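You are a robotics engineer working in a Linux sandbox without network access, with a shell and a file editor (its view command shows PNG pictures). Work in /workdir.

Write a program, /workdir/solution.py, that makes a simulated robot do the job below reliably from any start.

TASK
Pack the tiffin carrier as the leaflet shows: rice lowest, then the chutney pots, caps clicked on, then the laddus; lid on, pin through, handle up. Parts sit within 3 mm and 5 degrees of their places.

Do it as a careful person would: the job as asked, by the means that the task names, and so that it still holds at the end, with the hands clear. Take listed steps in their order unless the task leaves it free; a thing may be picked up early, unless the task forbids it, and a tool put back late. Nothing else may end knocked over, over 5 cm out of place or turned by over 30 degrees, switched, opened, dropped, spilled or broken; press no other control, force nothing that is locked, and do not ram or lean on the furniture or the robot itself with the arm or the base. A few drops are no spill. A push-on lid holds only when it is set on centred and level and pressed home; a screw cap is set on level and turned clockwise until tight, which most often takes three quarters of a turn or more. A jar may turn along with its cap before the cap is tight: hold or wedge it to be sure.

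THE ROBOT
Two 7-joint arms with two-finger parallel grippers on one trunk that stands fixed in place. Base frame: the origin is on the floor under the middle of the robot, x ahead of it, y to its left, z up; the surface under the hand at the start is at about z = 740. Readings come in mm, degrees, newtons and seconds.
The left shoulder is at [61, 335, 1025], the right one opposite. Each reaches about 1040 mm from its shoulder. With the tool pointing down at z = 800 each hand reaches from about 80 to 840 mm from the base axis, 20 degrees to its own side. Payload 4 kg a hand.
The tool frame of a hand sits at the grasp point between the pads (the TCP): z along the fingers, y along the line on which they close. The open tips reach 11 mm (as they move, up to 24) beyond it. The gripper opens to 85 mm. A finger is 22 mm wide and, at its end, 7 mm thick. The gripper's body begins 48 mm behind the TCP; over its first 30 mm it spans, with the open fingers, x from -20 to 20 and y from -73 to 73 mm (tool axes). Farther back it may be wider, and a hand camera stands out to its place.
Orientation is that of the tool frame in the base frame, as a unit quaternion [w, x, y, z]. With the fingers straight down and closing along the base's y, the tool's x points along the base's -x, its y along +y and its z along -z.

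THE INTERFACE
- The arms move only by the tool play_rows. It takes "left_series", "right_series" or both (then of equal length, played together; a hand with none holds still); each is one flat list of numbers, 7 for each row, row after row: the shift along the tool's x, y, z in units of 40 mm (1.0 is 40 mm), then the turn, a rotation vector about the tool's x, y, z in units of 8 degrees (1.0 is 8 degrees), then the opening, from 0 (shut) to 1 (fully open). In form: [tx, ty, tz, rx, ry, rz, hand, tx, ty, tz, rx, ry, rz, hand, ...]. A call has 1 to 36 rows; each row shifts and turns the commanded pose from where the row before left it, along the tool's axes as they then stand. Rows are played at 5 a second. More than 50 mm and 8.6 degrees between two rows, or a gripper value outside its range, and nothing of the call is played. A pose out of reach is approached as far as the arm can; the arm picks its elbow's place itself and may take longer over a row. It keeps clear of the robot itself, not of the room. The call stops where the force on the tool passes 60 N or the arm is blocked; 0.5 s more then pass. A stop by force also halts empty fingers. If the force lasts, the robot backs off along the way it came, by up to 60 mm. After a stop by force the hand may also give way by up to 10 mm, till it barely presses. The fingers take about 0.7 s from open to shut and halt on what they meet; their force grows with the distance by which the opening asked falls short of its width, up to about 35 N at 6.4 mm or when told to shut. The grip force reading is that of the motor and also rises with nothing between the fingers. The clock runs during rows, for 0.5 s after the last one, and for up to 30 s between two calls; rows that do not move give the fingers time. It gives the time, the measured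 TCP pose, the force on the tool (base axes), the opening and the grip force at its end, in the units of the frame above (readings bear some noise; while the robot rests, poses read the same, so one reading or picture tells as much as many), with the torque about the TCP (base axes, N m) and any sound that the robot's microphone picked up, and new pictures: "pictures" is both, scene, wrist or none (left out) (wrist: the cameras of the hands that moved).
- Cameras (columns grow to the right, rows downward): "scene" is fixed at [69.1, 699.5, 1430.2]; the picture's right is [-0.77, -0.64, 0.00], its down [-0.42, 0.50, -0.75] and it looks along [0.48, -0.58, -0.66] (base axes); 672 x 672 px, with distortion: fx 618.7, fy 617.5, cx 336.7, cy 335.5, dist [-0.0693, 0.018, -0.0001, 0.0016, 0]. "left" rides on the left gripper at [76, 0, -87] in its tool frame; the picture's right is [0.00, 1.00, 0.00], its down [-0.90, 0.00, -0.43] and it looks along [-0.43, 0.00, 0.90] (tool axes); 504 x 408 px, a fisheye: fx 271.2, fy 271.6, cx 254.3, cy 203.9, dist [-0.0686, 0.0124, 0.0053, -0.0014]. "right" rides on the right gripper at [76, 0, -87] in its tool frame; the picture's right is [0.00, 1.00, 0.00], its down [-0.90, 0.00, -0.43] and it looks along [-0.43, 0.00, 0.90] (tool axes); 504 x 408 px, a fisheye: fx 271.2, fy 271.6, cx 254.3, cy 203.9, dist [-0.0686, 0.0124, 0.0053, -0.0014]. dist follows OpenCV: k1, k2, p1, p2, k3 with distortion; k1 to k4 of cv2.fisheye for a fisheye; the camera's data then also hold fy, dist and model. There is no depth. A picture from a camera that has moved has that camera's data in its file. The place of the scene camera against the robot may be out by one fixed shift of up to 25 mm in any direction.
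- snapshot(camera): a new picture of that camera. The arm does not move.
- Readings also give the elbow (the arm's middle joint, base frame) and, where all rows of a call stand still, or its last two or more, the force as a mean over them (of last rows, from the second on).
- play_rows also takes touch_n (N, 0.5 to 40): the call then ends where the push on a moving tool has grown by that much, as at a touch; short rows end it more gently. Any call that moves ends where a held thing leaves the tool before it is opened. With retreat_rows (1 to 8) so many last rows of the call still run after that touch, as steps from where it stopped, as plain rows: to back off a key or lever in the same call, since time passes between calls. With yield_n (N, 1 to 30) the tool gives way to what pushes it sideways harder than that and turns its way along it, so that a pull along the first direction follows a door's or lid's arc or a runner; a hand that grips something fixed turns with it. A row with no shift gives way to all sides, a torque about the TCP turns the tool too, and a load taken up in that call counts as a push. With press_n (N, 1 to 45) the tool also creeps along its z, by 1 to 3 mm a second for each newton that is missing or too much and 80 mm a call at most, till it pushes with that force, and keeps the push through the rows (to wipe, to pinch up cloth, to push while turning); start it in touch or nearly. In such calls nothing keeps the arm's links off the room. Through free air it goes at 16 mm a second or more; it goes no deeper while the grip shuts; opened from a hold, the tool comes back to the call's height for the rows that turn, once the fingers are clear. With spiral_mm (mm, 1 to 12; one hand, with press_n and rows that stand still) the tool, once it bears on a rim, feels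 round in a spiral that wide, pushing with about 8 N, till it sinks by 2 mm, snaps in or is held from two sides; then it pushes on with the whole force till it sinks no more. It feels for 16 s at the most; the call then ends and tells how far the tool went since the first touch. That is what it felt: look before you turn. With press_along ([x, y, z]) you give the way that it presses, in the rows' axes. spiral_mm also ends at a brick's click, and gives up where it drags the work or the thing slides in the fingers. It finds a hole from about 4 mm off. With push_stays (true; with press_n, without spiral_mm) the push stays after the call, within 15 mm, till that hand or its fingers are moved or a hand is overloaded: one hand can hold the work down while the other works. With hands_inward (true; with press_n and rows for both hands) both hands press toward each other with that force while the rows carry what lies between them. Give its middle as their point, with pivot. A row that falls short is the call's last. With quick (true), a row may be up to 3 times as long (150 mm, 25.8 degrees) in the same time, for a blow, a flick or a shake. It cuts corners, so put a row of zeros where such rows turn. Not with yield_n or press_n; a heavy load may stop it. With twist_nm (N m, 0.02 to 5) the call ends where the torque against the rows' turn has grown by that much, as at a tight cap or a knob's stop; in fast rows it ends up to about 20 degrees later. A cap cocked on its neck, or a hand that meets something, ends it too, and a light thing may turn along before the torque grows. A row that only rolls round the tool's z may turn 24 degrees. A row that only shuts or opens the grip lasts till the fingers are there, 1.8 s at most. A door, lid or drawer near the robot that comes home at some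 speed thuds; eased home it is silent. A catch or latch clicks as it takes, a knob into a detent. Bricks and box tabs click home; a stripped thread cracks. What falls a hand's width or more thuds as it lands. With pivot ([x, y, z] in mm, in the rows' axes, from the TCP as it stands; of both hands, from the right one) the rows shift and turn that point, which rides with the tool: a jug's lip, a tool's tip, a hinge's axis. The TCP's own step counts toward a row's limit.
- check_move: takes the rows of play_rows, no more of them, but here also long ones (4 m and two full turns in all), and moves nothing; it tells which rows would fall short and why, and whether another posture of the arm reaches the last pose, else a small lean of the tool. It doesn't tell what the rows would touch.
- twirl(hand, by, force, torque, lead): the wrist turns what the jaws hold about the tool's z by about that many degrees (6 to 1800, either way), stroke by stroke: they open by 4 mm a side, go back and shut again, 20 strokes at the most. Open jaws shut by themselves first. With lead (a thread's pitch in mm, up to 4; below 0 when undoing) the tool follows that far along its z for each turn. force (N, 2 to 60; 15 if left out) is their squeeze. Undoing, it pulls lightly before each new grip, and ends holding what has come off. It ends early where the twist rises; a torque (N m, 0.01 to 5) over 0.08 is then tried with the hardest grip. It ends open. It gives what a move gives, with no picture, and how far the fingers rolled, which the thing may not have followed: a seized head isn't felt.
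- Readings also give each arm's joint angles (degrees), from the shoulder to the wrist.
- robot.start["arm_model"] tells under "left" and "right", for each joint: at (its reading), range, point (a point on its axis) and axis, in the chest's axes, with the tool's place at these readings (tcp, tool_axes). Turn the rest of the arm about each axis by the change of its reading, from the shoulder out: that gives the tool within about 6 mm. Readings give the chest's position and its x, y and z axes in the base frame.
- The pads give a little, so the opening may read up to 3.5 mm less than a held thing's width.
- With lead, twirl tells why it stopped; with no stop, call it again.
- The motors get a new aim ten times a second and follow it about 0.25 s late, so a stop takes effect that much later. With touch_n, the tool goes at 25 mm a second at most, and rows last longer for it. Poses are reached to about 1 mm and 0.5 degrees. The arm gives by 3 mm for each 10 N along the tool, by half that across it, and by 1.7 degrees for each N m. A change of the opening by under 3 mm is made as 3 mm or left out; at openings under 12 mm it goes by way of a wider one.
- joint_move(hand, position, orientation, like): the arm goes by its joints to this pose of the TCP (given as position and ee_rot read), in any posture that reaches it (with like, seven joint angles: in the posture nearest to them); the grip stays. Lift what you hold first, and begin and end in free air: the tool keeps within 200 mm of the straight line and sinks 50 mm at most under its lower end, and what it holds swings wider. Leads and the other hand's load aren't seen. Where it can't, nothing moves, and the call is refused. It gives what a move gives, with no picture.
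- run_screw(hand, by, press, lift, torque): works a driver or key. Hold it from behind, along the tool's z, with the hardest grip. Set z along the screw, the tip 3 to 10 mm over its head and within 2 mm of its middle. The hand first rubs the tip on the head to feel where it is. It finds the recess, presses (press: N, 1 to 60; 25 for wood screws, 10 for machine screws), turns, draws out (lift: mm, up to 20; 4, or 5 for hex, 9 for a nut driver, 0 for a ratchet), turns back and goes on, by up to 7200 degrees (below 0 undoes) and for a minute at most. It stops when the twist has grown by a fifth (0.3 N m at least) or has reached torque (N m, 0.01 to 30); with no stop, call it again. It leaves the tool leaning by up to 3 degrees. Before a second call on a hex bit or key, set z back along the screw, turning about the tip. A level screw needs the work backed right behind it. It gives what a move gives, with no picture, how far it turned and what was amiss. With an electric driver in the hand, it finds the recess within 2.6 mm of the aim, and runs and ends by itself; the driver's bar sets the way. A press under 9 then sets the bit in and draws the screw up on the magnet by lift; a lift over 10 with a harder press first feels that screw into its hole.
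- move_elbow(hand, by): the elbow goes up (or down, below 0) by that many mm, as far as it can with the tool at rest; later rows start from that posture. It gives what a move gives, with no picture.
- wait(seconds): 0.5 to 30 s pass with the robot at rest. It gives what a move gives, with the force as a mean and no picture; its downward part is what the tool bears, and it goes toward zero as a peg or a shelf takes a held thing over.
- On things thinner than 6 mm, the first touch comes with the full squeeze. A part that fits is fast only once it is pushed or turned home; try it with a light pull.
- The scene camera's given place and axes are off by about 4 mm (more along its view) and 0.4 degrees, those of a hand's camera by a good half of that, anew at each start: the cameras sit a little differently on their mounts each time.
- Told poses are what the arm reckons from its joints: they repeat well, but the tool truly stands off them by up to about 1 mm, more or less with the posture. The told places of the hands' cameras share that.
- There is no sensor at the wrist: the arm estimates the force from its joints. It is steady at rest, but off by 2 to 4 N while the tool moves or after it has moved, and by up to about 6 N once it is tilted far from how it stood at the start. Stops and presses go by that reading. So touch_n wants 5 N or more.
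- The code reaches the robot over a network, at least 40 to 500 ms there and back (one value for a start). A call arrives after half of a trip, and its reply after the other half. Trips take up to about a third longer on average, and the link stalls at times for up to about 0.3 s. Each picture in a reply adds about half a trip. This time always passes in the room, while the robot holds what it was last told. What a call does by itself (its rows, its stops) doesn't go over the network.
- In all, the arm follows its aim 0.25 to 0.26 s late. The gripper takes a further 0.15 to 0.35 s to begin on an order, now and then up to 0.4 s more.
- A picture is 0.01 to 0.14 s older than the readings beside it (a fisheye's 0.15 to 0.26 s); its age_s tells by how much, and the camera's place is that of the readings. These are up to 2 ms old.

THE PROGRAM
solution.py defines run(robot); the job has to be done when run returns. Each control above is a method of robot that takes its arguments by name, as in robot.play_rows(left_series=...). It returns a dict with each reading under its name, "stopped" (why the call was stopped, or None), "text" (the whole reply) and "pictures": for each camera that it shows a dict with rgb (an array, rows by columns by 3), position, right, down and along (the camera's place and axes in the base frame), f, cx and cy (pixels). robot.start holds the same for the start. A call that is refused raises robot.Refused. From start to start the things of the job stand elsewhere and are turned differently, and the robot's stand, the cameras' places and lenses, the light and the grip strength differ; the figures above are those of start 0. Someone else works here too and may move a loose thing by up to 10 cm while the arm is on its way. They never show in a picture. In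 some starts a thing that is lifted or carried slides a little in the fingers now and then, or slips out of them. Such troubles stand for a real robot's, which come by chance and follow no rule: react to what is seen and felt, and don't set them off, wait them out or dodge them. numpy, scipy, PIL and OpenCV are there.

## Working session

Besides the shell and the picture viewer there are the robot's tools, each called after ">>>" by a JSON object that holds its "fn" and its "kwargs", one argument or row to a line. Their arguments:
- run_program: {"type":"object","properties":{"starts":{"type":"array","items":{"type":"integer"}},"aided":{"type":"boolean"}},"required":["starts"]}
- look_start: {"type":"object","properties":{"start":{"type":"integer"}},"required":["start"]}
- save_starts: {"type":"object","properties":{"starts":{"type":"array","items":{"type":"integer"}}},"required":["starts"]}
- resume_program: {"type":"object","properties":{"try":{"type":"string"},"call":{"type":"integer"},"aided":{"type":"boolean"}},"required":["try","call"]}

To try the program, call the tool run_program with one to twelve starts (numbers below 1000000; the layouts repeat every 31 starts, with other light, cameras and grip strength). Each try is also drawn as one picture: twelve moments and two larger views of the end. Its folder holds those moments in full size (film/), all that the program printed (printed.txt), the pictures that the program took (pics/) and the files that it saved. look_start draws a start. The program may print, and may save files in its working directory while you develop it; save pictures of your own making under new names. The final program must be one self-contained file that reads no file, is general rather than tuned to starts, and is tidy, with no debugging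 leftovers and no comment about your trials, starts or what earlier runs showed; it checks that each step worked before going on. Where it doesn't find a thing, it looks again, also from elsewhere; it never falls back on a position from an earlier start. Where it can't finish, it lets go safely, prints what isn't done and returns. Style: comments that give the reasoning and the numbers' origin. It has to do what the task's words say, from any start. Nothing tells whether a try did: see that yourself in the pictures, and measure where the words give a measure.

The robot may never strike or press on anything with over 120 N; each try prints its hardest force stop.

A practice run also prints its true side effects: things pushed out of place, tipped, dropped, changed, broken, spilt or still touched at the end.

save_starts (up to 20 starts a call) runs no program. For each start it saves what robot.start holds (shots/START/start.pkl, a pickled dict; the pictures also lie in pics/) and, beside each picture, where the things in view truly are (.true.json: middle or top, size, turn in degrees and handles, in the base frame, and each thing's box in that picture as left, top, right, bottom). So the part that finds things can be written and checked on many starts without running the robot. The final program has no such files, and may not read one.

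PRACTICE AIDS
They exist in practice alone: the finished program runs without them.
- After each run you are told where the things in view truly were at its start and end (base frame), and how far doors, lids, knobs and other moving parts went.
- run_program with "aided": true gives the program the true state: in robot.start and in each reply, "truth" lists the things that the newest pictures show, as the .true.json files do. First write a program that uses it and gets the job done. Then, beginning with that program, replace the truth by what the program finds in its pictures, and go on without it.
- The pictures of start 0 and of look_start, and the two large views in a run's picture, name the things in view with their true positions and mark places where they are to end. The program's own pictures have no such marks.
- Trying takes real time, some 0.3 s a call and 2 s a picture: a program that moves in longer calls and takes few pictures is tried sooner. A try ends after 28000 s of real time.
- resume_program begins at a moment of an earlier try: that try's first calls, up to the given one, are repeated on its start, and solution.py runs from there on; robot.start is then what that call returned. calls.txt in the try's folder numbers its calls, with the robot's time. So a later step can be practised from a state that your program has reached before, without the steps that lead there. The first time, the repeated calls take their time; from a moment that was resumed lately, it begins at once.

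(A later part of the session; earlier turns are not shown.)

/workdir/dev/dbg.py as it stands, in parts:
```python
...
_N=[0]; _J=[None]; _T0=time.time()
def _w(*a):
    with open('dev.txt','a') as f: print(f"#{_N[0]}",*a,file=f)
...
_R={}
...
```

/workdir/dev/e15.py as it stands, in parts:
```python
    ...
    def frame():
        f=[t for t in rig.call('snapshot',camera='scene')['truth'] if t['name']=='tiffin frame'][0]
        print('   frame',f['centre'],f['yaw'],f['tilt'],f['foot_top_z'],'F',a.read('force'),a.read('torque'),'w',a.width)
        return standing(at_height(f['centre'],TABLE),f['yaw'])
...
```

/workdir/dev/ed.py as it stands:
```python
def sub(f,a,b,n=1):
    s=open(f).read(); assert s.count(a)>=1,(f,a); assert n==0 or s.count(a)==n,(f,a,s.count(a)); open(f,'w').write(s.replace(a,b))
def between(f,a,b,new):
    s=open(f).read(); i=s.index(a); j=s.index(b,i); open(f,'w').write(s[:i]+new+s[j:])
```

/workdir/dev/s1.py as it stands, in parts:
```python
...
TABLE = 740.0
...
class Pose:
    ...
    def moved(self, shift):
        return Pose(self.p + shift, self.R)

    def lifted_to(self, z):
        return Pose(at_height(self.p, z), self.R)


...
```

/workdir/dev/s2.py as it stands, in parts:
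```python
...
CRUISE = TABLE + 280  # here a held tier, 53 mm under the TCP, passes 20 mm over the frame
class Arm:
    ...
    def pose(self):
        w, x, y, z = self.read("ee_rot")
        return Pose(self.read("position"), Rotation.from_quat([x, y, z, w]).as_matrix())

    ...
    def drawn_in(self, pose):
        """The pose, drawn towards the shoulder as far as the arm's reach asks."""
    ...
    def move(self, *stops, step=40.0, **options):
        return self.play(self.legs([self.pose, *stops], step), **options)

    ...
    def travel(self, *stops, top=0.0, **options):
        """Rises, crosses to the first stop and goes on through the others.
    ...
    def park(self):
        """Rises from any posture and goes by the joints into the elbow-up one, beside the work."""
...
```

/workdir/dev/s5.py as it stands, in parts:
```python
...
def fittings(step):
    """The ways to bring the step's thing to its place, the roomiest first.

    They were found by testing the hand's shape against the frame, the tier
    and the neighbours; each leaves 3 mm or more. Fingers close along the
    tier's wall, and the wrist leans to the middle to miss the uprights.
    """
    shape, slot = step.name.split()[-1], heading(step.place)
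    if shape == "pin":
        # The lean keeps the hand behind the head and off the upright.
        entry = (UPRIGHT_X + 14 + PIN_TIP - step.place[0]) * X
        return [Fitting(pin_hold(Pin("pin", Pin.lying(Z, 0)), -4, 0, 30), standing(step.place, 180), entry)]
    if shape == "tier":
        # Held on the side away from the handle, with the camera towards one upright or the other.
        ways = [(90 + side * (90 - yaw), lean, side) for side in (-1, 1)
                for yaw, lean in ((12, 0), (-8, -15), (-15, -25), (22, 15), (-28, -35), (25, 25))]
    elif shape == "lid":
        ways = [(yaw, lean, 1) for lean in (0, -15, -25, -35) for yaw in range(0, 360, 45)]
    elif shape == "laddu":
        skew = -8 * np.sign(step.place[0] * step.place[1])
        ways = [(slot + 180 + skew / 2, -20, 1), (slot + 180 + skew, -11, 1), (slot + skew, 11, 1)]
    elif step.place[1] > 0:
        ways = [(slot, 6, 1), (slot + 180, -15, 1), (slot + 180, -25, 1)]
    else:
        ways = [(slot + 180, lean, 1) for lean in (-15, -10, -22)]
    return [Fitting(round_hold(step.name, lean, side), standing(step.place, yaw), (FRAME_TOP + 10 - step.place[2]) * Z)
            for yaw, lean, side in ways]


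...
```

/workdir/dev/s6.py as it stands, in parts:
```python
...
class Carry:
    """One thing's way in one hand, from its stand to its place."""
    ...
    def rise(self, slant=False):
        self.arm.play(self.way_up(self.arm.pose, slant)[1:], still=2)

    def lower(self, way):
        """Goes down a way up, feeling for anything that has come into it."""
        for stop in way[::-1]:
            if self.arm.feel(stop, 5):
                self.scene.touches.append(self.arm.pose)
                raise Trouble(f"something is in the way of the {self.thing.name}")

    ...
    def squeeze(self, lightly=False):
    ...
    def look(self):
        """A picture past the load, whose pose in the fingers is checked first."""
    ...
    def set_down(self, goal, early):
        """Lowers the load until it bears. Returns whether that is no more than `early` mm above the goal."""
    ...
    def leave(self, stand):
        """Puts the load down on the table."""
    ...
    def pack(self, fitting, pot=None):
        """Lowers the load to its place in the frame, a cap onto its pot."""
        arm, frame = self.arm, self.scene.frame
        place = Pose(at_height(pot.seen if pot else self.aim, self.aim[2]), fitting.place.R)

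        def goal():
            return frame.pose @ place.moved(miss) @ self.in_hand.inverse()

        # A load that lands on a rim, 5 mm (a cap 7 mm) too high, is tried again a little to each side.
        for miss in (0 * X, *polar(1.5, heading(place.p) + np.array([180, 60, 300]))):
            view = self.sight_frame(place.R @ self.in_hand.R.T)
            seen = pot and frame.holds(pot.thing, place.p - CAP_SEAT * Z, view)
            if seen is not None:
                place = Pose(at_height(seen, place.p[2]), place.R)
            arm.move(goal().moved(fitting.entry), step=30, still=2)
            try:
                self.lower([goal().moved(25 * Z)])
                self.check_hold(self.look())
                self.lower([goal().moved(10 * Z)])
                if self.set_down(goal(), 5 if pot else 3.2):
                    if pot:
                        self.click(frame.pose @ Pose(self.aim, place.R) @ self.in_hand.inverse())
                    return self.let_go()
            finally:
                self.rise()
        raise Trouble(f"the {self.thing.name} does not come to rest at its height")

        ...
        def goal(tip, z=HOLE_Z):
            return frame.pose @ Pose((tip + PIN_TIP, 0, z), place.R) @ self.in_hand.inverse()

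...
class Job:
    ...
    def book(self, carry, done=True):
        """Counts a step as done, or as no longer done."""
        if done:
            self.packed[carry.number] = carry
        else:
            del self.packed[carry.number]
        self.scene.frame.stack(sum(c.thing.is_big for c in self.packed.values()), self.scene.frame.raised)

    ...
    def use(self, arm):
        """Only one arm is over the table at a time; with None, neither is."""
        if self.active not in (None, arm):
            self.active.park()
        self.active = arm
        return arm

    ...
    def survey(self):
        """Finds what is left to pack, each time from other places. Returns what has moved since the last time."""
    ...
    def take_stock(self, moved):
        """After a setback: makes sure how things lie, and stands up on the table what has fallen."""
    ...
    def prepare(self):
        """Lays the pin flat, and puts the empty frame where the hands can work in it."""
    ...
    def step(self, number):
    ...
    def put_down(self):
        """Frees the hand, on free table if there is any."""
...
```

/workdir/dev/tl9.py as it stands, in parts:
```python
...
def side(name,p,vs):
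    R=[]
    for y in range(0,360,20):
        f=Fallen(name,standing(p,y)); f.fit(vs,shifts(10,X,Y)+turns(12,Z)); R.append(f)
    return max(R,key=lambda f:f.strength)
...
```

```bash
cd /workdir/dev; cat > e27.py <<'EOF'


def run(robot):
    s = robot.start
    print("TEXT", s["text"][:1200])
    def tr(r):
        for t in r.get("truth") or []:
            if t["name"] in ("tiffin lid", "tiffin frame", "tiffin tier"):
                print("   ", t["name"], t["centre"], t["yaw"], t["tilt"], t["foot_top_z"])
    tr(robot.snapshot(camera="left"))
    tr(robot.snapshot(camera="scene"))
EOF
bash mk2.sh s1.py s2.py s3.py s4.py s5.py s6.py e27.py
```

```text
(no output)
```

>>> {"fn": "resume_program", "kwargs": {
  "try": "045_start712",
  "call": 582,
  "aided": true
}}

```text
start 712: the program ran to its end; ended at 1390 s after 2 calls; force stops 0; side effects: tiffin lid is still touched; picture: runs/047_start712/film.png
truly, at the start (base frame, mm): tiffin frame middle [568.0, 50.0, 843.0], turned -90.0 degrees; rice tier middle [474.0, 219.0, 767.0], turned -93.0 degrees; tiffin tier middle [710.0, 234.0, 767.0], turned -74.0 degrees; tiffin tier middle [675.0, 419.0, 767.0], turned -81.0 degrees; chutney pot middle [724.0, 101.0, 755.0], turned 77.0 degrees; chutney pot middle [458.0, -127.0, 755.0], turned 19.0 degrees; chutney pot middle [554.0, -161.0, 755.0], turned 129.0 degrees; laddu middle [435.0, -310.0, 759.0], turned 40.0 degrees; laddu middle [443.0, -388.0, 759.0], turned -52.0 degrees; laddu middle [672.0, -251.0, 759.0], turned 60.0 degrees; laddu middle [573.0, -355.0, 759.0], turned -87.0 degrees; tiffin lid middle [449.0, 407.0, 755.0], turned -141.0 degrees; locking pin middle [881.0, -195.0, 746.0], turned 96.0 degrees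; blue pot cap middle [443.0, 62.0, 745.0], turned -142.0 degrees; blue pot cap middle [531.0, -262.0, 745.0], turned -144.0 degrees; blue pot cap middle [672.0, -397.0, 745.0], turned 127.0 degrees
truly, at the end (base frame, mm): tiffin frame middle [599.0, 5.0, 843.0], turned -80.0 degrees; rice tier middle [599.0, 5.0, 771.0], turned -173.0 degrees; tiffin tier middle [600.0, 4.0, 871.0], turned 14.0 degrees; tiffin tier middle [599.0, 5.0, 821.0], turned 19.0 degrees; laddu middle [568.0, 26.0, 868.0], turned 86.0 degrees; laddu middle [622.0, 37.0, 868.0], turned 67.0 degrees; tiffin lid middle [600.0, 7.0, 911.0], turned -71.0 degrees; locking pin middle [881.0, -195.0, 746.0], turned 96.0 degrees; tiffin handle middle [681.0, 20.0, 925.0], turned to -100.0 degrees (shut -100.0, open 0.0); pin rest middle [789.0, -174.0, 752.0], turned -59.0 degrees; tiffin carrier leaflet middle [948.0, 220.0, 873.0], turned -85.0 degrees
truly, parts that move: tiffin handle turns from -100 (shut) to 0 (open) degrees: -100 at the start, -100 to -100 on the way, -100 at the end
TEXT clock: 1390.1
left_position: [600.3, 5.5, 944.5]
left_ee_rot: [0.004, 0.64, 0.769, 0.002]
left_force: [-0.4, 1.4, 3.5]
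left_mean force: [-0.57, 1.5, 3.41]
left_torque: [-0.06, 0.14, 0.18]
left_grip_width: 26.5
left_finger_force: 37.4
left_joint angles: [36.1, 48.9, 13.5, 50.3, -10.1, 81.2, -126.2]
left_elbow: [320.0, 147.1, 1300.0]
right_position: [366.2, -586.9, 1129.9]
right_ee_rot: [-0.002, 0.906, 0.423, 0.001]
right_force: [0.7, -0.5, -0.3]
right_mean force: [0.68, -0.5, -0.23]
right_torque: [0.11, 0.08, 0.05]
right_grip_width: 85.3
right_finger_force: 0.0
right_joint angles: [-37.8, 11.8, 3.3, 77.7, -0.8, 90.7, 91.0]
right_elbow: [125.0, -387.0, 1437.0]
left joints allow a turn about the tool's z of: [330.0, -60.0]
chest position: [-0.3, -0.0, 1024.8]
chest axes: [[1.0, 0.0, 0.0001], [0.0, 1.0, 0.0], [-0.0001, 0.0, 1.0]]
    tiffin frame [599.0, 5.0, 843.0] -80.0 0 [740.0, 947.0]
    tiffin tier [600.0, 4.0, 871.0] 14.0 0 [843.0, 898.0]
    tiffin tier [599.0, 5.0, 821.0] 19.0 0 [793.0, 848.0]
    tiffin lid [600.0, 7.0, 911.0] -71.0 6 [888.0, 935.0]
    tiffin frame [599.0, 5.0, 843.0] -80.0 0 [740.0, 947.0]
    tiffin tier [600.0, 4.0, 871.0] 14.0 0 [843.0, 898.0]
    tiffin tier [599.0, 5.0, 821.0] 19.0 0 [793.0, 848.0]
    tiffin lid [600.0, 7.0, 911.0] -71.0 6 [888.0, 935.0]
```

```bash
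cd /workdir/dev; mkdir -p bak45; cp s?.py bak45/; cat > p29.py <<'EOF'
from ed import *
sub('s6.py','''        # A load that lands on a rim, 5 mm (a cap 7 mm) too high, is tried again a little to each side.
''','''        # A load that lands on a rim, 5 mm (a cap 7 mm) too high, is tried again a little to each side. Not so the
        # lid, which could catch on an upright and swing in the fingers: it is let go there, and nudged in later.
        early = {"cap": 5, "lid": 9}.get(self.thing.shape, 3.2)
''')
sub('s6.py','self.set_down(goal(), 5 if pot else 3.2)','self.set_down(goal(), early)')
sub('s5.py','''        ways = [(yaw, lean, 1) for lean in (0, -15, -25, -35) for yaw in range(0, 360, 45)]
''','''        # Jaws that close along the line of the uprights centre it between them, where it has 2.5 mm a side.
        ways = [(yaw, lean, 1) for lean in (0, -15, -25, -35) for yaw in (270, 90, 225, 315, 45, 135, 0, 180)]
''')
EOF
python3 p29.py; cat dbg.py; cat e25.py; cat e22.py; sed -n 260,400p s5.py
```

```text
# ======================= DEV ONLY
import pickle,time,traceback
np.set_printoptions(precision=1,suppress=True,linewidth=200)
_N=[0]; _J=[None]; _T0=time.time()
def _w(*a):
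    with open('dev.txt','a') as f: print(f"#{_N[0]}",*a,file=f)
_call=Rig.call
def _logged(self,control,**a):
    r=_call(self,control,**a); _N[0]+=1
    with open('log.txt','a') as f:
        h=[k[:-7] for k in a if k.endswith('series')]+[a.get('hand',a.get('camera'))]
        o='left' if h[0]=='right' else 'right'
        f.write(f"#{_N[0]} {control} { {k:(v if not k.endswith('series') else len(v)//7) for k,v in a.items()} }\n"+' | '.join(l for l in r['text'].split('\n') if not l.startswith((o,'chest')) and 'elbow:' not in l and 'joints allow' not in l)+'\n')
    if control!='snapshot':
        x=[l for l in r['text'].split('\n') if not l.startswith(('left_','right_','clock','chest')) and 'as was asked' not in l and 'joints allow' not in l and not(control=='move_elbow' and 'out of reach' in l)]
        if x: _w('TEXT',x)
    return r
Rig.call=_logged
_look=Arm.look
def _l(self):
    v=_look(self); v.tag=_N[0]; v.truth=self.rig.reading.get('truth')
    p=dict(self.rig.reading['pictures'][self.name]); j=_J[0]; c=j and j.carry
    ctx=dict(done=len(j.packed),frame=j.scene and (j.scene.frame.pose.p,j.scene.frame.pose.R,j.scene.frame.stacked),thing=c and c.thing.name,pose=c and (c.thing.pose.p,c.thing.pose.R),
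             in_hand=c and c.in_hand and (c.in_hand.p,c.in_hand.R),who=[f.name for f in traceback.extract_stack()[-5:-1]]) if j else {}
    pickle.dump(dict(pic=p,p=v.tool.p,R=v.tool.R,w=v.width,err=self.mount_error,mount=self.mount,hand=self.name,truth=v.truth,ctx=ctx),open(f'v{_N[0]:03d}.pkl','wb'))
    return v
Arm.look=_l
_NAME={'frame':'tiffin frame','tier':'tiffin tier','lid':'tiffin lid','cap':'blue pot cap','pin':'locking pin','red pot':'chutney pot','green pot':'chutney pot','white pot':'chutney pot'}
def _mid(th): return th.pose.p if isinstance(th,Fallen) else th.pose.out((91.5,0,0)) if th.name=='pin' else th.pose.out(Z*{'frame':103.5,'laddu':19,'cap':5.5}.get(th.shape,th.kind.height/2))
def _err(th,T):
    c=_mid(th); t=min((t for t in T or [] if t['name']==_NAME.get(th.name,th.name)),key=lambda t:np.linalg.norm(t['centre']-c),default=None)
    if t is None: return '-'
    s=f"e{c-t['centre']}"
    if th.name=='frame': s+=f"/{wrap(th.pose.yaw-t['yaw']):.1f}d"
    if th.name=='pin': s+=f"/{wrap(th.pose.yaw+180-t['yaw']):.1f}d"
    elif t.get('tilt'): s+=f" tilt{t['tilt']}"
    return s
_fit=Thing.fit
def _f(self,views,fr):
    p=self.pose; ok=_fit(self,views,fr)
    if not isinstance(self,Fallen) and len(views)==1 and not any(f.name=='check_around' for f in traceback.extract_stack()) or (len(views)==1 and not ok):
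        _w(f"  fit {self.name} h{views[0].tool.p[2]-TABLE:.0f} s{self.strength:.2f} d{self.pose.p-p.p}",_err(self,getattr(views[0],'truth',None)),'' if ok else 'FAIL')
    return ok
Thing.fit=_f
def _wrap(cls,name,after=None):
    g=getattr(cls,name)
    def h(self,*a,**k):
        rig=_J[0].rig
        if not after: _w(name,getattr(getattr(self,'thing',None),'name',''),f"t={rig.reading['clock']:.0f}")
        r=g(self,*a,**k)
        if after: _w('  '+name,after(self,a,r))
        return r
    setattr(cls,name,h)
for _n in('leave','pack','thread','nudge'): _wrap(Carry,_n)
for _n in('survey','raise_handle','put_down'): _wrap(Job,_n)
_tk=Carry.reach
def _t(self,action):
    R=(self.source.pose@self.hold.tool).R
    _w('take'+'LOW'*self.low if action.__name__!='turn_upright' else 'TURN',self.thing.name,getattr(self.thing,'tilt',''),self.arm.name,self.source.pose.p[:2],f"lean{angle_between(R[:,2],-Z):.0f}",'slant'*self.source.slant,f"t={self.arm.rig.reading['clock']:.0f} real={time.time()-_T0:.0f}"); _tk(self,getattr(Carry,'close') if action.__name__=='close' else action)
Carry.reach=_t
_wrap(Carry,'close',lambda s,a,r:f"w{s.arm.width} f{s.arm.read('finger_force')} off{s.in_hand.p-s.hold.tool.inverse().p}")
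_wrap(Carry,'set_down',lambda s,a,r:f"{s.arm.pose.p-a[0].p} {'' if r else 'EARLY'}")
_wrap(Frame,'tipping',lambda s,a,r:f"{r:.1f} F{_J[0].active.read('force')@s.pose.R} pin {_pinrel(a[0].truth,s)}")
_wrap(Frame,'find_handle',lambda s,a,r:f"{s.raised}")
def _pinrel(T,fr):
    p=[t for t in T or [] if t['name']=='locking pin']; F=[t for t in T or [] if t['name']=='tiffin frame']
    if not p: return ''
    if F: P=standing(at_height(F[0]['centre'],TABLE),F[0]['yaw'])
    else: P=fr.pose
    return f"{P.into(p[0]['centre'])} yaw{wrap(p[0]['yaw']-P.yaw):.1f} tilt{p[0].get('tilt')} ftilt{F and F[0].get('tilt')}"
_wrap(Carry,'look',lambda s,a,r:f"load {_err(s.thing,r.truth)} w{s.arm.width} slid{s.slid:.1f}"+(f" head{s.head_end(r)-s.head_end(s.first)}" if s.thing.shape=='pin' else ''))
def _packed(s,a,r):
    T=s.arm.rig.reading.get('truth') or []; F=[t for t in T if t['name']=='tiffin frame']; j=_J[0]
    s.num=s.number
    st=STEPS[s.num]
    if not r: return f'{st.name} NOT SEEN'
    _R[s.num]=f"{st.name[:3]}~{apart(s.seen,st.place):.1f}"
    if not F: return f"seen{(s.seen-st.place)[:2]} {st.name}"
    F=standing(at_height(F[0]['centre'],TABLE),F[0]['yaw'])
    t=min((t for t in T if t['name']==_NAME.get(st.name,st.name)),key=lambda t:np.linalg.norm(t['centre']-F.out(st.place+Z*15)),default=None)
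    if t is None: return 'none'
    e=F.into(t['centre'])-st.place*(st.name!='pin'); _R[s.num]=f"{st.name[:3]}{np.hypot(*e[:2]):.1f}"+(f"t{t['tilt']}" if t.get('tilt') and st.name!='pin' else '')
    return f"{s.num} seen{(s.seen-st.place)[:2]} TRUE {st.name} off{e[:2]} foot{t['foot_top_z'][0]-TABLE-st.place[2]:.1f} tilt{t.get('tilt')}"
_R={}
_wrap(Carry,'inspect',_packed)
_wrap(Job,'overview',lambda s,a,r:f"cam{s.scene.frame.pose.into(r.camera.p)} yaw{wrap(yaw_and_tilt(r.tool.R)[0]-s.scene.frame.pose.yaw):.0f} lean{angle_between(r.tool.R[:,2],-Z):.0f}")
_ex=examine
def examine(name,spots,views):
    t=_ex(name,spots,views); T=[x for v in views for x in getattr(v,'truth',None) or []]
    _w('  examine',name,spots.mean(0)[:2],len(views),t and f"{type(t).__name__} s{t.strength:.2f} tilt={getattr(t,'tilt',0):.0f} z{t.pose.p[2]-TABLE:.0f} {_err(t,T)}")
    return t
_wrap(Job,'survey',lambda s,a,r:f"moved {[(t.name,t.pose.p[:2].round()) for t in r]} missing {list(s.missing())} odd {len(s.scene.odd)}")
_ji=Job.__init__
def _i(self,robot): _J[0]=self; _ji(self,robot)
Job.__init__=_i
_ti=Trouble.__init__
def _tt(self,*a): _w('TROUBLE',[f.name for f in traceback.extract_stack()[-6:-2]],_J[0].active and f'h{_J[0].active.pose.p[2]-TABLE:.0f}',*a); Exception.__init__(self,*a)
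Trouble.__init__=_tt
_run=run
def run(robot):
    try: _run(robot)
    finally: print(' '.join(_R.values()),f"real {time.time()-_T0:.0f}s")
# far pin: plan the pin's step, then forced rolled picks at the limits
def run(robot):
    j=Job(robot)
    for arm in j.arms: arm.park()
    for k in range(4):
        try:
            j.put_down(); j.survey(); sc=j.scene
            if not sc.suits(sc.frame.pose,1.5): sc.goal=sc.frame_goal()
            st,f=j.plan(14); print('planned',st.pose.p); break
        except Trouble as e: print(e); j.setbacks+=1
    for along,lean,roll in((36,0,35),(36,-40,30),(75,-28,25),(120,0,15),(36,-28,35)):
        try:
            sc=j.scene; pin=[t for t in sc.loose if t.shape=='pin'][0]
            holds=[pin_hold(pin,along,yaw,lean,s*roll) for yaw in(0,180) for s in(1,-1)]
            st=sc.best_stand(x for h in holds for a in j.arms for x in sc.stands(a,pin,h,pin.pose))
            if not st: print('none',along,lean,roll); continue
            j.take(st).leave(st); print('ok',along,lean,roll,_err(pin,j.active.look().truth))
        except Trouble as e: print(along,lean,roll,e); j.put_down(); j.survey()
    j.use(None)
# forces the fingertip press, and stops after the caps
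_pr=Carry.press
def _p(self):
    if self.arm.opening>20: return
    z=self.arm.pose.p.copy(); r=_pr(self); _w("TIPS",self.clicked,self.arm.pose.p-z); return r
Carry.press=_p
_st=Job.step
class Stop(Exception): pass
def _s(self,n):
    if n==8: raise Stop
    _st(self,n)
Job.step=_s
_r2=run
def run(robot):
    try: _r2(robot)
    except Stop: pass
        return [(arm, fitting) for fitting in self.in_turn(FITTINGS[number]) for arm in self.arms
                if fitting_ease(arm, self.goal or self.frame.pose, fitting) > 0]

    def direct_way(self, number, places):
        """A stand at one of the places (thing, pose) and a fitting that go together, or None."""
        options = [(fitting, stand) for arm, fitting in self.usable(number)
                   for thing, pose in places for stand in self.stands(arm, thing, fitting.hold, pose)]
        stand = self.best_stand(stand for _, stand in options)
        return stand and (stand, next(f for f, s in options if s.hold is stand.hold))

    def gaps(self, obstacles):
        """For each cell of the table's map, its distance to the nearest obstacle or edge."""
        free = self.table.on_table.copy()
        for x, y, _, radius in chain(*obstacles):
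            row, column = self.table.cells(np.array([x, y]))
            cv2.circle(free, (int(column), int(row)), int(radius / self.table.STEP), 0, -1)
        return cv2.distanceTransform(free, cv2.DIST_L2, 5) * self.table.STEP

    def free_poses(self, thing, arms, kept=()):
        """Poses for the thing on free table, roomy ones in the arms' easy reach first."""
        # The hand needs 150 mm round the frame's middle.
        frame = np.array([(*pose.p, 150) for pose in (self.frame.pose, self.goal) if pose])
        gaps = self.gaps([*self.obstacles(thing), frame, [(*p, 30) for p in self.odd], *kept])
        points, rated = self.table.grid[::7, ::7][gaps[::7, ::7] > thing.kind.radius + 12], []
        inside = np.minimum(self.gaps([])[self.table.cells(points)], 130)  # from the edge, what falls could roll off
        stretch = np.max([np.abs(np.linalg.norm(flat(points - arm.shoulder), axis=1) - 500) for arm in arms], 0)
        liking = inside / 4 - stretch / 8 - np.linalg.norm(points - self.frame.pose.p, axis=1) / 100
        for yaw in (0,) if thing.is_round else range(0, 360, 30):
            balls = placed(thing.at(0 * Z, yaw), thing.underside())
            gap = (gaps[self.table.cells(points[:, None] + balls[:, :3])] - balls[:, 3]).min(1)
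            rated += [(min(g, 50) + like, p, yaw) for like, p, g in zip(liking, points, gap) if g > 12]
        rated.sort(key=lambda r: -r[0])
        return (thing.at(p, yaw) for _, p, yaw in rated)

    def free_stand(self, arm, thing, hold, kept=(), then=None):
        """Where the arm can leave a thing that it holds, fit for the step `then` or for turning it upright; or None."""
        lying = isinstance(thing, Fallen) and thing.tilt in thing.rests[1:]
        packers = [packer for packer, _ in self.usable(then)] if then is not None else []
        for pose in islice(self.free_poses(thing, [arm] + packers[:arm not in packers], kept), 1500):
            stand = self.best_stand(self.stands(arm, thing, hold, pose)[:5])
            if stand and (not lying or self.turning_stand(thing, pose, 5)) \
                    and (then is None or self.direct_way(then, [(thing, pose)])):
                return stand

    def any_stand(self, thing, eases=(1, -3)):
        """A stand to take the thing at all, if need be near the arm's true limits, which lie at an ease of -6."""
        for least in eases:
            stand = self.best_stand((stand for hold in table_holds(thing) for arm in self.in_turn(self.arms)
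                                     for stand in self.stands(arm, thing, hold, thing.pose, least)), enough=8)
            if stand:
                return stand

    def is_clear(self, stand, poses, spare=0):
        """Whether the stand's arm has reach and room at all of the tool poses."""
        arm, thing, hold = stand[:3]
        return all(arm.ease(pose) > spare for pose in poses) \
            and all(clearance(arm.balls(pose, hold.opening), self.obstacles(thing)) > 4 + 2 * spare for pose in poses)

    def turning_stand(self, thing, pose, spare=0):
        """A stand at which an arm can turn a fallen thing upright where it lies, or None."""
        if thing.tilt not in thing.rests[1:] or pose.p[2] > TABLE + thing.middle + 1:
            return None
        if thing.tilt == 180:
            poses, leans = [thing.at(pose.p, yaw) for yaw in range(0, 360, 15)], (-5,)
        else:
            poses, leans = [pose], (-5, -20, 10)
        holds = [stray_hold(thing, yaw, lean) for lean in leans for yaw in (0, 180)]
        for hold, arm, pose in product(holds, self.in_turn(self.arms), poses):
            stand, ends = Stand(arm, thing, hold, pose, False), []
            if arm.ease(pose @ hold.tool) > spare:
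                ends = list(chain(*strokes(stand)))
            if ends and self.is_clear(stand, ends, spare) and self.is_clear(stand, arm.ascent(ends[-1])[1::3], -1) \
                    and self.best_stand([stand]):
                return stand

    def low_way(self, take):
        """The nearest stand for turning a fallen thing upright that it can be taken to just off the table, or None."""
        arm, thing, hold = take[:3]
        load = placed(hold.tool.inverse(), thing.underside())
        for pose in sorted(self.free_poses(thing, [arm]), key=lambda pose: apart(pose.p, thing.pose.p))[:2000]:
            if arm.ease(pose @ hold.tool) > 1 and self.turning_stand(thing, pose, 5):
                path = arm.legs([(p @ hold.tool).moved(LOW * Z) for p in (take.pose, pose)], 15)
                leave = self.best_stand(self.stands(arm, thing, hold, pose))
                if leave and self.is_clear(take, path, -1) \
                        and all(clearance(placed(p, load), self.obstacles(thing)) > 0 for p in path):
                    return leave

    def way_aside(self, thing, kept=(), then=None):
        """Stands to take a thing and to leave it on free table, or None."""
        take = self.any_stand(thing)
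        leave = take and self.free_stand(take.arm, thing, take.hold, kept, then)
        return leave and (take, leave)

    def suits(self, frame_pose, least):
        """Whether all steps can be done with the frame there, each by the arm on its things' side."""
        for step, ways in zip(STEPS, FITTINGS):
            alike = [t.pose.p for t in self.loose if t.is_big == (KINDS[step.name].radius > 50)] or [frame_pose.p]
            arm = min(self.arms, key=lambda a: apart(a.shoulder, np.mean(alike, 0)))
            if not any(fitting_ease(arm, frame_pose, fitting) > least for fitting in ways):
                return False
        return any(handle_ways(self.arms, frame_pose))

    def in_the_way(self, p):
        return [t for t in self.loose if clearance(np.array([(*p, 71)]), [t.posts()]) < 12]

    def shuts_in(self, frame_pose, things):
        """Whether the filled frame at a pose would keep the hands from one of the things, as beside the leaflet."""
        alone = copy(self)
        alone.frame, alone.loose = Frame("frame", frame_pose, 3), []
        alone.fixtures = self.fixtures + [alone.frame.posts() + (0, 0, 6, 6)]
        return any(apart(t.pose.p, frame_pose.p) < 220 and not alone.any_stand(t, (2,)) for t in things)

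    def frame_goal(self):
        """The pose for the frame that suits all steps and takes the least work."""
        stuck = [thing.posts() + (0, 0, 0, 6) for thing in self.loose if not self.any_stand(thing)]
        here, gaps = self.frame.pose, self.gaps(self.fixtures + stuck)
        points = np.vstack([here.p, self.table.grid[::5, ::5][gaps[::5, ::5] > 78]])
        cost = np.linalg.norm(points - here.p, axis=1) / 100
        for thing in self.loose:
            posts = thing.posts()
            gap = (cdist(points[:, :2], posts[:, :2]) - posts[:, 3]).min(1) - 71
            # Things in the way must be moved first, and near ones are hard to take.
            cost += (gap < 12) * (6 if thing.is_big else 3) + np.clip((60 - gap) / 30, 0, 1.6)
        yaws = here.yaw + np.array(sorted(range(-180, 180, 10), key=abs))
        for p in points[np.argsort(cost)]:
            # No fitting for the slots nearest to the arm reaches further than 660 mm.
            if min(apart(p, arm.shoulder) for arm in self.arms) < 660:
                staying = [t for t in self.loose if t not in self.in_the_way(p)]
                for pose in islice((standing(p, yaw) for yaw in yaws if self.suits(standing(p, yaw), 4)), 0, None, 3):
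                    if not self.shuts_in(pose, staying):
                        return pose
        raise Trouble("there is no place for the frame within reach")

    def frame_way(self, goal):
        """Stands to take the frame and leave it at the goal, or turned as near to that as one hold allows."""
        takes = [self.best_stand(self.stands(arm, self.frame, hold, self.frame.pose))
                 for hold in table_holds(self.frame) for arm in self.arms]
        for short in sorted(range(-150, 180, 30), key=abs):
            for take in filter(None, takes):
                leave = self.best_stand(self.stands(take.arm, self.frame, take.hold, standing(goal.p, goal.yaw + short)))
                if leave:
```

```bash
cd /workdir/dev; cat > e28.py <<'EOF'
# lid set down off its middle on purpose
_E=[np.zeros(3)]
_pk=Carry.pack
def _pack(self,fitting,pot=None):
    aim=self.aim
    if self.thing.shape=='lid': self.aim=aim+_E[0]; _w('LIDYAW',fitting.place.yaw)
    try: _pk(self,fitting,pot)
    finally: self.aim=aim
Carry.pack=_pack
def unpack(j):
    c=j.packed[13]; arm=j.use(c.arm); frame=j.scene.frame
    start=(frame.pose@c.grasp.moved(c.seen)).lifted_to(TABLE+c.aim[2]+c.hold.tool.p[2])
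    arm.travel(arm.drawn_in(start.lifted_to(CRUISE)),opening=c.hold.release)
    arm.move(start.moved(53*Z)); c.lower([start]); c.squeeze(); c.first=arm.look(); c.in_hand=c.taken; c.slid=0
    j.book(c,False); j.scene.loose.append(c.thing); c.number=None; j.carry=c
    c.rise(); c.leave(c.source)
def run(robot):
    j=Job(robot); errs=[(0,0),(0,4.5),(0,-4.5),(3.5,0),(0,0)]
    for arm in j.arms: arm.park()
    for k in range(8):
        try:
            j.put_down(); j.take_stock(j.survey()); j.prepare()
            for n in (0,1,8):
                if n not in j.packed: j.step(n)
            while errs:
                if 13 in j.packed: unpack(j)
                e=errs.pop(0); _E[0]=np.array([*e,0.]); _w('ERR',e); n0=_N[0]
                j.step(13); print(e,_R[13],_N[0]-n0)
            break
        except Trouble as e: print(e)
    j.use(None)
EOF
bash mk2.sh s1.py s2.py s3.py s4.py s5.py s6.py dbg.py e28.py
```

```text
(no output)
```

>>> {"fn": "run_program", "kwargs": {
  "starts": [30,3,10,12],
  "aided": true
}}

```text
start 30: the program ran to its end; ended at 1097 s after 426 calls; force stops 0; side effects: none; picture: runs/048_start30/film.png
truly, at the start (base frame, mm): tiffin frame middle [568.0, 50.0, 843.0], turned -90.0 degrees; rice tier middle [474.0, 219.0, 767.0], turned -93.0 degrees; tiffin tier middle [710.0, 234.0, 767.0], turned -74.0 degrees; tiffin tier middle [675.0, 419.0, 767.0], turned -81.0 degrees; chutney pot middle [724.0, 101.0, 755.0], turned 77.0 degrees; chutney pot middle [458.0, -127.0, 755.0], turned 19.0 degrees; chutney pot middle [554.0, -161.0, 755.0], turned 129.0 degrees; laddu middle [435.0, -310.0, 759.0], turned 40.0 degrees; laddu middle [443.0, -388.0, 759.0], turned -52.0 degrees; laddu middle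 [672.0, -251.0, 759.0], turned 60.0 degrees; laddu middle [573.0, -355.0, 759.0], turned -87.0 degrees; tiffin lid middle [449.0, 407.0, 755.0], turned -141.0 degrees; locking pin middle [881.0, -195.0, 746.0], turned 96.0 degrees; blue pot cap middle [443.0, 62.0, 745.0], turned -142.0 degrees; blue pot cap middle [531.0, -262.0, 745.0], turned -144.0 degrees; blue pot cap middle [672.0, -397.0, 745.0], turned 127.0 degrees
truly, at the end (base frame, mm): tiffin frame middle [598.0, 3.0, 843.0], turned -80.0 degrees; chutney pot middle [724.0, 101.0, 755.0], turned 77.0 degrees; chutney pot middle [458.0, -127.0, 755.0], turned 19.0 degrees; chutney pot middle [554.0, -161.0, 755.0], turned 129.0 degrees; laddu middle [435.0, -310.0, 759.0], turned 40.0 degrees; laddu middle [443.0, -388.0, 759.0], turned -52.0 degrees; laddu middle [672.0, -251.0, 759.0], turned 60.0 degrees; laddu middle [573.0, -355.0, 759.0], turned -87.0 degrees; tiffin lid middle [599.0, 3.0, 908.0], turned -165.0 degrees; locking pin middle [881.0, -195.0, 746.0], turned 96.0 degrees; blue pot cap middle [443.0, 62.0, 745.0], turned -142.0 degrees; blue pot cap middle [531.0, -262.0, 745.0], turned -144.0 degrees; blue pot cap middle [672.0, -397.0, 745.0], turned 127.0 degrees
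(0, 0) lid1.4 23
(0, 4.5) lid0.0 45
(0, -4.5) lid1.0 45
something is in the way of the lid
(0, 0) lid1.0 23

start 3: the program ran to its end; ended at 1975 s after 768 calls; force stops 0; side effects: none; picture: runs/048_start3/film.png
truly, at the start (base frame, mm): tiffin frame middle [649.0, -23.0, 843.0], turned 157.0 degrees; rice tier middle [509.0, 176.0, 767.0], turned -89.0 degrees; tiffin tier middle [672.0, 165.0, 767.0], turned -89.0 degrees; tiffin tier middle [688.0, 336.0, 767.0], turned -100.0 degrees; chutney pot middle [480.0, 40.0, 755.0], turned -127.0 degrees; chutney pot middle [478.0, -95.0, 755.0], turned -27.0 degrees; chutney pot middle [481.0, -177.0, 755.0], turned 93.0 degrees; laddu middle [718.0, -511.0, 759.0], turned 173.0 degrees; laddu middle [632.0, -164.0, 759.0], turned 66.0 degrees; laddu middle [803.0, -239.0, 759.0], turned 86.0 degrees; laddu middle [463.0, -424.0, 759.0], turned -38.0 degrees; tiffin lid middle [500.0, 419.0, 755.0], turned -106.0 degrees; locking pin middle [551.0, -411.0, 746.0], turned -107.0 degrees; blue pot cap middle [816.0, -313.0, 745.0], turned -123.0 degrees; blue pot cap middle [526.0, -294.0, 745.0], turned -148.0 degrees; blue pot cap middle [607.0, -393.0, 745.0], turned -113.0 degrees
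truly, at the end (base frame, mm): tiffin frame middle [615.0, -26.0, 843.0], turned -88.0 degrees; rice tier middle [616.0, -27.0, 770.0], turned -165.0 degrees; tiffin tier middle [615.0, -25.0, 870.0], turned 17.0 degrees; tiffin tier middle [616.0, -26.0, 820.0], turned 4.0 degrees; chutney pot middle [479.0, 41.0, 755.0], turned -128.0 degrees; chutney pot middle [456.0, -105.0, 755.0], turned -43.0 degrees; chutney pot middle [481.0, -177.0, 755.0], turned 93.0 degrees; laddu middle [718.0, -511.0, 759.0], turned 173.0 degrees; laddu middle [803.0, -239.0, 759.0], turned 86.0 degrees; laddu middle [463.0, -424.0, 759.0], turned -38.0 degrees; tiffin lid middle [427.0, -57.0, 758.0], turned -68.0 degrees; locking pin middle [551.0, -411.0, 746.0], turned -107.0 degrees; blue pot cap middle [816.0, -313.0, 745.0], turned -123.0 degrees; blue pot cap middle [526.0, -294.0, 745.0], turned -148.0 degrees; blue pot cap middle [607.0, -393.0, 745.0], turned -113.0 degrees
the right arm was stopped in row 7 (right hand): the held thing left the tool
(0, 0) lid0.0 23
(0, 4.5) lid0.0 45
(0, -4.5) lid0.0 56
something is in the way of the lid
the left arm was stopped in row 14 (left hand): the held thing left the tool
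not found: red pot
not found: red pot
not found: red pot
not found: red pot
the red pot can't be stood upright

start 10: the program ran to its end; ended at 1296 s after 493 calls; force stops 0; side effects: none; picture: runs/048_start10/film.png
truly, at the start (base frame, mm): tiffin frame middle [489.0, -414.0, 843.0], turned -134.0 degrees; rice tier middle [560.0, -253.0, 767.0], turned -138.0 degrees; tiffin tier middle [717.0, -372.0, 767.0], turned -133.0 degrees; tiffin tier middle [849.0, -227.0, 767.0], turned -130.0 degrees; chutney pot middle [380.0, -650.0, 755.0], turned -13.0 degrees; chutney pot middle [292.0, -418.0, 755.0], turned -48.0 degrees; chutney pot middle [460.0, -597.0, 755.0], turned -34.0 degrees; laddu middle [630.0, -497.0, 759.0], turned 35.0 degrees; laddu middle [376.0, -358.0, 759.0], turned 167.0 degrees; laddu middle [279.0, -600.0, 759.0], turned -54.0 degrees; laddu middle [208.0, -534.0, 759.0], turned 101.0 degrees; tiffin lid middle [702.0, -129.0, 755.0], turned -131.0 degrees; locking pin middle [552.0, -804.0, 750.0], turned 129.0 degrees; blue pot cap middle [393.0, -521.0, 745.0], turned 132.0 degrees; blue pot cap middle [280.0, -789.0, 745.0], turned -145.0 degrees; blue pot cap middle [191.0, -663.0, 745.0], turned 16.0 degrees
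truly, at the end (base frame, mm): tiffin frame middle [510.0, -429.0, 843.0], turned 116.0 degrees; rice tier middle [511.0, -429.0, 770.0], turned -109.0 degrees; tiffin tier middle [511.0, -429.0, 820.0], turned 150.0 degrees; tiffin tier middle [510.0, -428.0, 870.0], turned 109.0 degrees; chutney pot middle [380.0, -650.0, 755.0], turned -13.0 degrees; chutney pot middle [292.0, -418.0, 755.0], turned -48.0 degrees; chutney pot middle [460.0, -597.0, 755.0], turned -34.0 degrees; laddu middle [630.0, -497.0, 759.0], turned 35.0 degrees; laddu middle [376.0, -358.0, 759.0], turned 167.0 degrees; laddu middle [279.0, -600.0, 759.0], turned -54.0 degrees; laddu middle [208.0, -534.0, 759.0], turned 101.0 degrees; tiffin lid middle [510.0, -429.0, 908.0], turned -71.0 degrees; locking pin middle [357.0, -822.0, 746.0], turned 90.0 degrees; blue pot cap middle [393.0, -521.0, 745.0], turned 132.0 degrees; blue pot cap middle [280.0, -789.0, 745.0], turned -145.0 degrees; blue pot cap middle [191.0, -663.0, 745.0], turned 16.0 degrees
(0, 0) lid0.0 26
(0, 4.5) lid1.4 36
(0, -4.5) lid1.4 36
something is in the way of the lid
(0, 0) lid0.0 24

start 12: the program ran to its end; ended at 1259 s after 534 calls; force stops 0; side effects: none; picture: runs/048_start12/film.png
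truly, at the start (base frame, mm): tiffin frame middle [637.0, 45.0, 843.0], turned -102.0 degrees; rice tier middle [527.0, 245.0, 767.0], turned -89.0 degrees; tiffin tier middle [689.0, 247.0, 767.0], turned -86.0 degrees; tiffin tier middle [695.0, 427.0, 767.0], turned -89.0 degrees; chutney pot middle [490.0, -101.0, 755.0], turned 116.0 degrees; chutney pot middle [585.0, -124.0, 755.0], turned 82.0 degrees; chutney pot middle [833.0, -103.0, 755.0], turned 99.0 degrees; laddu middle [488.0, -23.0, 759.0], turned 166.0 degrees; laddu middle [651.0, -350.0, 759.0], turned 168.0 degrees; laddu middle [721.0, -86.0, 759.0], turned -101.0 degrees; laddu middle [741.0, -362.0, 759.0], turned 88.0 degrees; tiffin lid middle [504.0, 436.0, 755.0], turned 46.0 degrees; locking pin middle [637.0, -272.0, 746.0], turned -17.0 degrees; blue pot cap middle [487.0, -182.0, 745.0], turned 163.0 degrees; blue pot cap middle [484.0, -288.0, 745.0], turned 41.0 degrees; blue pot cap middle [494.0, -399.0, 745.0], turned -71.0 degrees
truly, at the end (base frame, mm): tiffin frame middle [585.0, 34.0, 843.0], turned -82.0 degrees; rice tier middle [585.0, 34.0, 770.0], turned -161.0 degrees; tiffin tier middle [585.0, 34.0, 870.0], turned 27.0 degrees; tiffin tier middle [584.0, 34.0, 820.0], turned -2.0 degrees; chutney pot middle [490.0, -101.0, 755.0], turned 116.0 degrees; chutney pot middle [585.0, -124.0, 755.0], turned 82.0 degrees; chutney pot middle [833.0, -103.0, 755.0], turned 99.0 degrees; laddu middle [488.0, -23.0, 759.0], turned 166.0 degrees; laddu middle [651.0, -350.0, 759.0], turned 168.0 degrees; laddu middle [721.0, -86.0, 759.0], turned -101.0 degrees; laddu middle [741.0, -362.0, 759.0], turned 88.0 degrees; tiffin lid middle [585.0, 34.0, 908.0], turned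 17.0 degrees; locking pin middle [637.0, -272.0, 746.0], turned -17.0 degrees; blue pot cap middle [487.0, -182.0, 745.0], turned 163.0 degrees; blue pot cap middle [484.0, -288.0, 745.0], turned 41.0 degrees; blue pot cap middle [494.0, -399.0, 745.0], turned -71.0 degrees
the tier does not come to rest at its height
the left arm was stopped in row 10 (left hand): the held thing left the tool
(0, 4.5) lid1.0 45
(0, -4.5) lid1.0 34
something is in the way of the lid
(0, 0) lid0.0 23
```

```bash
cd /workdir/runs; n=$(grep -n "does not come to rest" 048_start12/dev.txt | head -1 | cut -d: -f1); sed -n "$((n-34)),$((n+3))p" 048_start12/dev.txt | cut -c1-170; echo; grep -h "LIDYAW" 048_start*/dev.txt | awk '{print $3}' | tr '\n' ' '
```

```text
#119   set_down [ 0.7 -0.1  0.6] 
#123   fit frame h280 s0.38 d[-0.1  0.5  0. ] e[0.7 0.6 0.5]/-0.5d 
#123   overview cam[  2.7  -3.4 392.6] yaw-90 lean20
#123   fit tier h280 s0.43 d[ 1.  -0.2  0. ] e[ 0.8  0.5 -0.9] 
#123   inspect 1 seen[0.2 1.2] TRUE tier off[0.1 1. ] foot0.4 tilt0
#123   fit tier h280 s0.43 d[0. 0. 0.] e[ 0.8  0.5 -0.9] 
#123   inspect 1 seen[0.2 1.2] TRUE tier off[0.1 1. ] foot0.4 tilt0
#123 nudge tier t=331
#131   set_down [0.2 0.  0.2] 
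#135   fit frame h280 s0.38 d[-0.1 -0.5  0. ] e[0.6 0.1 0.5]/-0.5d 
#135   overview cam[  2.1  -2.3 392. ] yaw-90 lean20
#135   fit tier h280 s0.44 d[-1.   0.4  0. ] e[ 0.8 -0.6 -0.9] 
#135   inspect 1 seen[-0.3  0.2] TRUE tier off[-1.   0.1] foot0.4 tilt0
#135 take tier  left [689.8 247.3] lean0  t=362 real=322
#137   fit tier h280 s0.43 d[-0.4 -0.8  0. ] e[ 0.5 -0.5  0.5] 
#141   fit tier h113 s0.44 d[-0.5 -0.1  0. ] e[-0.  -0.6  0.5] 
#145   close w3.6 f35.4 off[ 0.   0.  -0.1]
#146 pack tier t=386
#148   look load e[ 0.5 -0.   3. ] w3.6 slid0.0
#148   fit frame h282 s0.26 d[0.5 0.7 0. ] e[1.1 0.8 0.5]/-0.5d 
#151   look load e[0.1 0.7 4. ] w3.6 slid0.0
#154   set_down [0.4 0.2 3.5] EARLY
#157   look load e[-0.4 -0.   3.3] w3.6 slid0.0
#157   fit frame h279 s0.27 d[-0.6 -0.5  0. ] e[0.5 0.3 0.5]/-0.5d 
#160   look load e[-0.4  0.3  3. ] w3.6 slid0.0
#163   set_down [0.2 0.1 3.4] EARLY
#166   look load e[-0.5 -0.1  3.2] w3.6 slid0.0
#166   fit frame h281 s0.28 d[0.2 0.  0. ] e[0.7 0.4 0.5]/-0.5d 
#169   look load e[0.4 1.  3.5] tilt1 w3.6 slid0.0
#172   set_down [-0.2 -0.4  3.3] EARLY
#175   look load e[ 0.1 -0.   3.3] w3.6 slid0.0
#175   fit frame h280 s0.26 d[0.1 0.2 0. ] e[0.8 0.6 0.5]/-0.5d 
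#178   look load e[-0.2  0.6  3.7] w3.6 slid0.0
#181   set_down [ 0.3 -0.1  3.2] EARLY
#182 TROUBLE ['run', 'step', '_pack', 'h'] h280 the tier does not come to rest at its height
#182 put_down  t=458
#182 leave tier t=458
#184   look load e[ 0.1 -0.8  3.3] w3.6 slid0.0

-90.00000000000001 -90.00000000000001 -90.00000000000001 -90.00000000000001 -90.00000000000001 -90.00000000000001 -90.00000000000001 -90.00000000000001 -90.00000000000001 -90.00000000000001 -90.00000000000001 -90.00000000000001 -90.00000000000001 -90.00000000000001 -90.00000000000001 -90.00000000000001 -90.00000000000001 -90.00000000000001 -90.00000000000001 
```

```bash
cd /workdir/runs; n=$(grep -n "ERR (3.5" 048_start3/dev.txt | head -1 | cut -d: -f1); sed -n "$((n)),$((n+45))p" 048_start3/dev.txt | cut -c1-190
```

```text
#369 ERR (3.5, 0)
#369 take lid  left [500.3 419.1] lean0  t=856 real=809
#371   fit lid h280 s0.50 d[-1.   0.6  0. ] e[-0.7  0.7  0. ] 
#375   fit lid h100 s0.49 d[ 0.2 -1.2  0. ] e[-0.5 -0.5  0. ] 
#379   close w27.3 f42.0 off[ 0.5  0.  -0.1]
#380 LIDYAW -90.00000000000001
#380 pack lid t=879
#382   look load e[-0.2  0.2  0.7] tilt1 w27.3 slid0.0
#382   fit frame h278 s0.30 d[0.2 0.  0. ] e[-0.  -0.6  0.5]/0.8d 
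#386 TROUBLE ['step', '_pack', 'h', 'pack'] h240 something is in the way of the lid
#387 put_down  t=891
#387 leave lid t=891
#389   look load e[0.3 0.4 0.5] tilt2 w27.3 slid0.0
#393   look load e[ 0.2  0.1 -0.4] tilt2 w27.3 slid0.0
#395   set_down [-0.4 -0.5  0.6] 
#397 survey  t=918
#431   survey moved [('lid', array([566., 341.]))] missing [] odd 0
#433   fit frame h280 s0.38 d[ 1.  -0.8  0. ] e[ 0.1 -0.5  0.5]/0.2d 
#433   overview cam[  1.7  -5.3 386.7] yaw-90 lean20
#433   fit tier h280 s0.46 d[0.  1.2 0. ] e[ 0.2 -1.   0.1] 
#433   inspect 8 seen[-0.5  0.1] TRUE tier off[-1.  0.] foot0.4 tilt0
#435   fit frame h280 s0.38 d[-0.4 -0.2  0. ] e[-0.3 -0.8  0.5]/0.5d 
#435   overview cam[  0.1  -2.5 386.1] yaw-90 lean20
#435   fit tier h280 s0.43 d[0.4 0.2 0. ] e[ 0.2 -1.   0.1] 
#435   inspect 8 seen[-0.7  0.5] TRUE tier off[-1.  0.] foot0.4 tilt0
#435 ERR (0, 0)
#435 take lid  left [566.2 340.7] lean0  t=1001 real=937
#437   fit lid h280 s0.53 d[0.1 0.3 0. ] e[0.3 0.1 0. ] 
#441   fit lid h101 s0.52 d[ 0.1 -1.   0. ] e[ 0.4 -1.   0. ] 
#445   close w27.3 f42.2 off[-0.2  0.   0.1]
#446 LIDYAW -90.00000000000001
#446 pack lid t=1026
#447 TEXT ['stopped in row 14 (left hand): the held thing left the tool; the commanded pose is now the measured one']
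#447 TROUBLE ['h', 'pack', 'sight_frame', 'travel'] h280 the left arm was stopped in row 14 (left hand): the held thing left the tool
#447 put_down  t=1030
#448 survey  t=1031
#480   survey moved [] missing ['red pot', 'lid'] odd 5
#482   fit frame h278 s0.39 d[ 0.9 -1.7  0. ] e[-0.2 -1.   0.5]/0.5d 
#482   overview cam[ -0.2  -2.3 384. ] yaw-89 lean20
#482   fit lid h278 s0.29 d[-0.2  2.   0. ] e[187.9  32.4 149.6] tilt164 
#482   inspect 13 seen[-2.4  0.2] TRUE lid off[  24.4 -189. ] foot-176.6 tilt164
#484   fit red pot h276 s0.09 d[0. 0. 0.] e[530.  543.   19.5] FAIL
#484   fit red pot h276 s0.06 d[0. 0. 0.] e[534.  543.    7.5] FAIL
#484   fit red pot h276 s0.06 d[0. 0. 0.] e[534.  543.    7.5] FAIL
#484   fit red pot h276 s0.08 d[0. 0. 0.] e[546.  515.    7.3] FAIL
#484   fit red pot h276 s0.07 d[0. 0. 0.] e[522.  547.   15.5] FAIL
```

```bash
cd /workdir/dev; bash mk2.sh s1.py s2.py s3.py s4.py s5.py s6.py && python3 lint.py; cp /workdir/solution.py final_p29.py; diff final_p28.py final_p29.py
```

```text
undefined set()
unused {'_'}
self attrs set()
lines 2347 long []
1299c1299,1300
<         ways = [(yaw, lean, 1) for lean in (0, -15, -25, -35) for yaw in range(0, 360, 45)]
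---
>         # Jaws that close along the line of the uprights centre it between them, where it has 2.5 mm a side.
>         ways = [(yaw, lean, 1) for lean in (0, -15, -25, -35) for yaw in (270, 90, 225, 315, 45, 135, 0, 180)]
1819c1820,1822
<         # A load that lands on a rim, 5 mm (a cap 7 mm) too high, is tried again a little to each side.
---
>         # A load that lands on a rim, 5 mm (a cap 7 mm) too high, is tried again a little to each side. Not so the
>         # lid, which could catch on an upright and swing in the fingers: it is let go there, and nudged in later.
>         early = {"cap": 5, "lid": 9}.get(self.thing.shape, 3.2)
1830c1833
<                 if self.set_down(goal(), 5 if pot else 3.2):
---
>                 if self.set_down(goal(), early):
```

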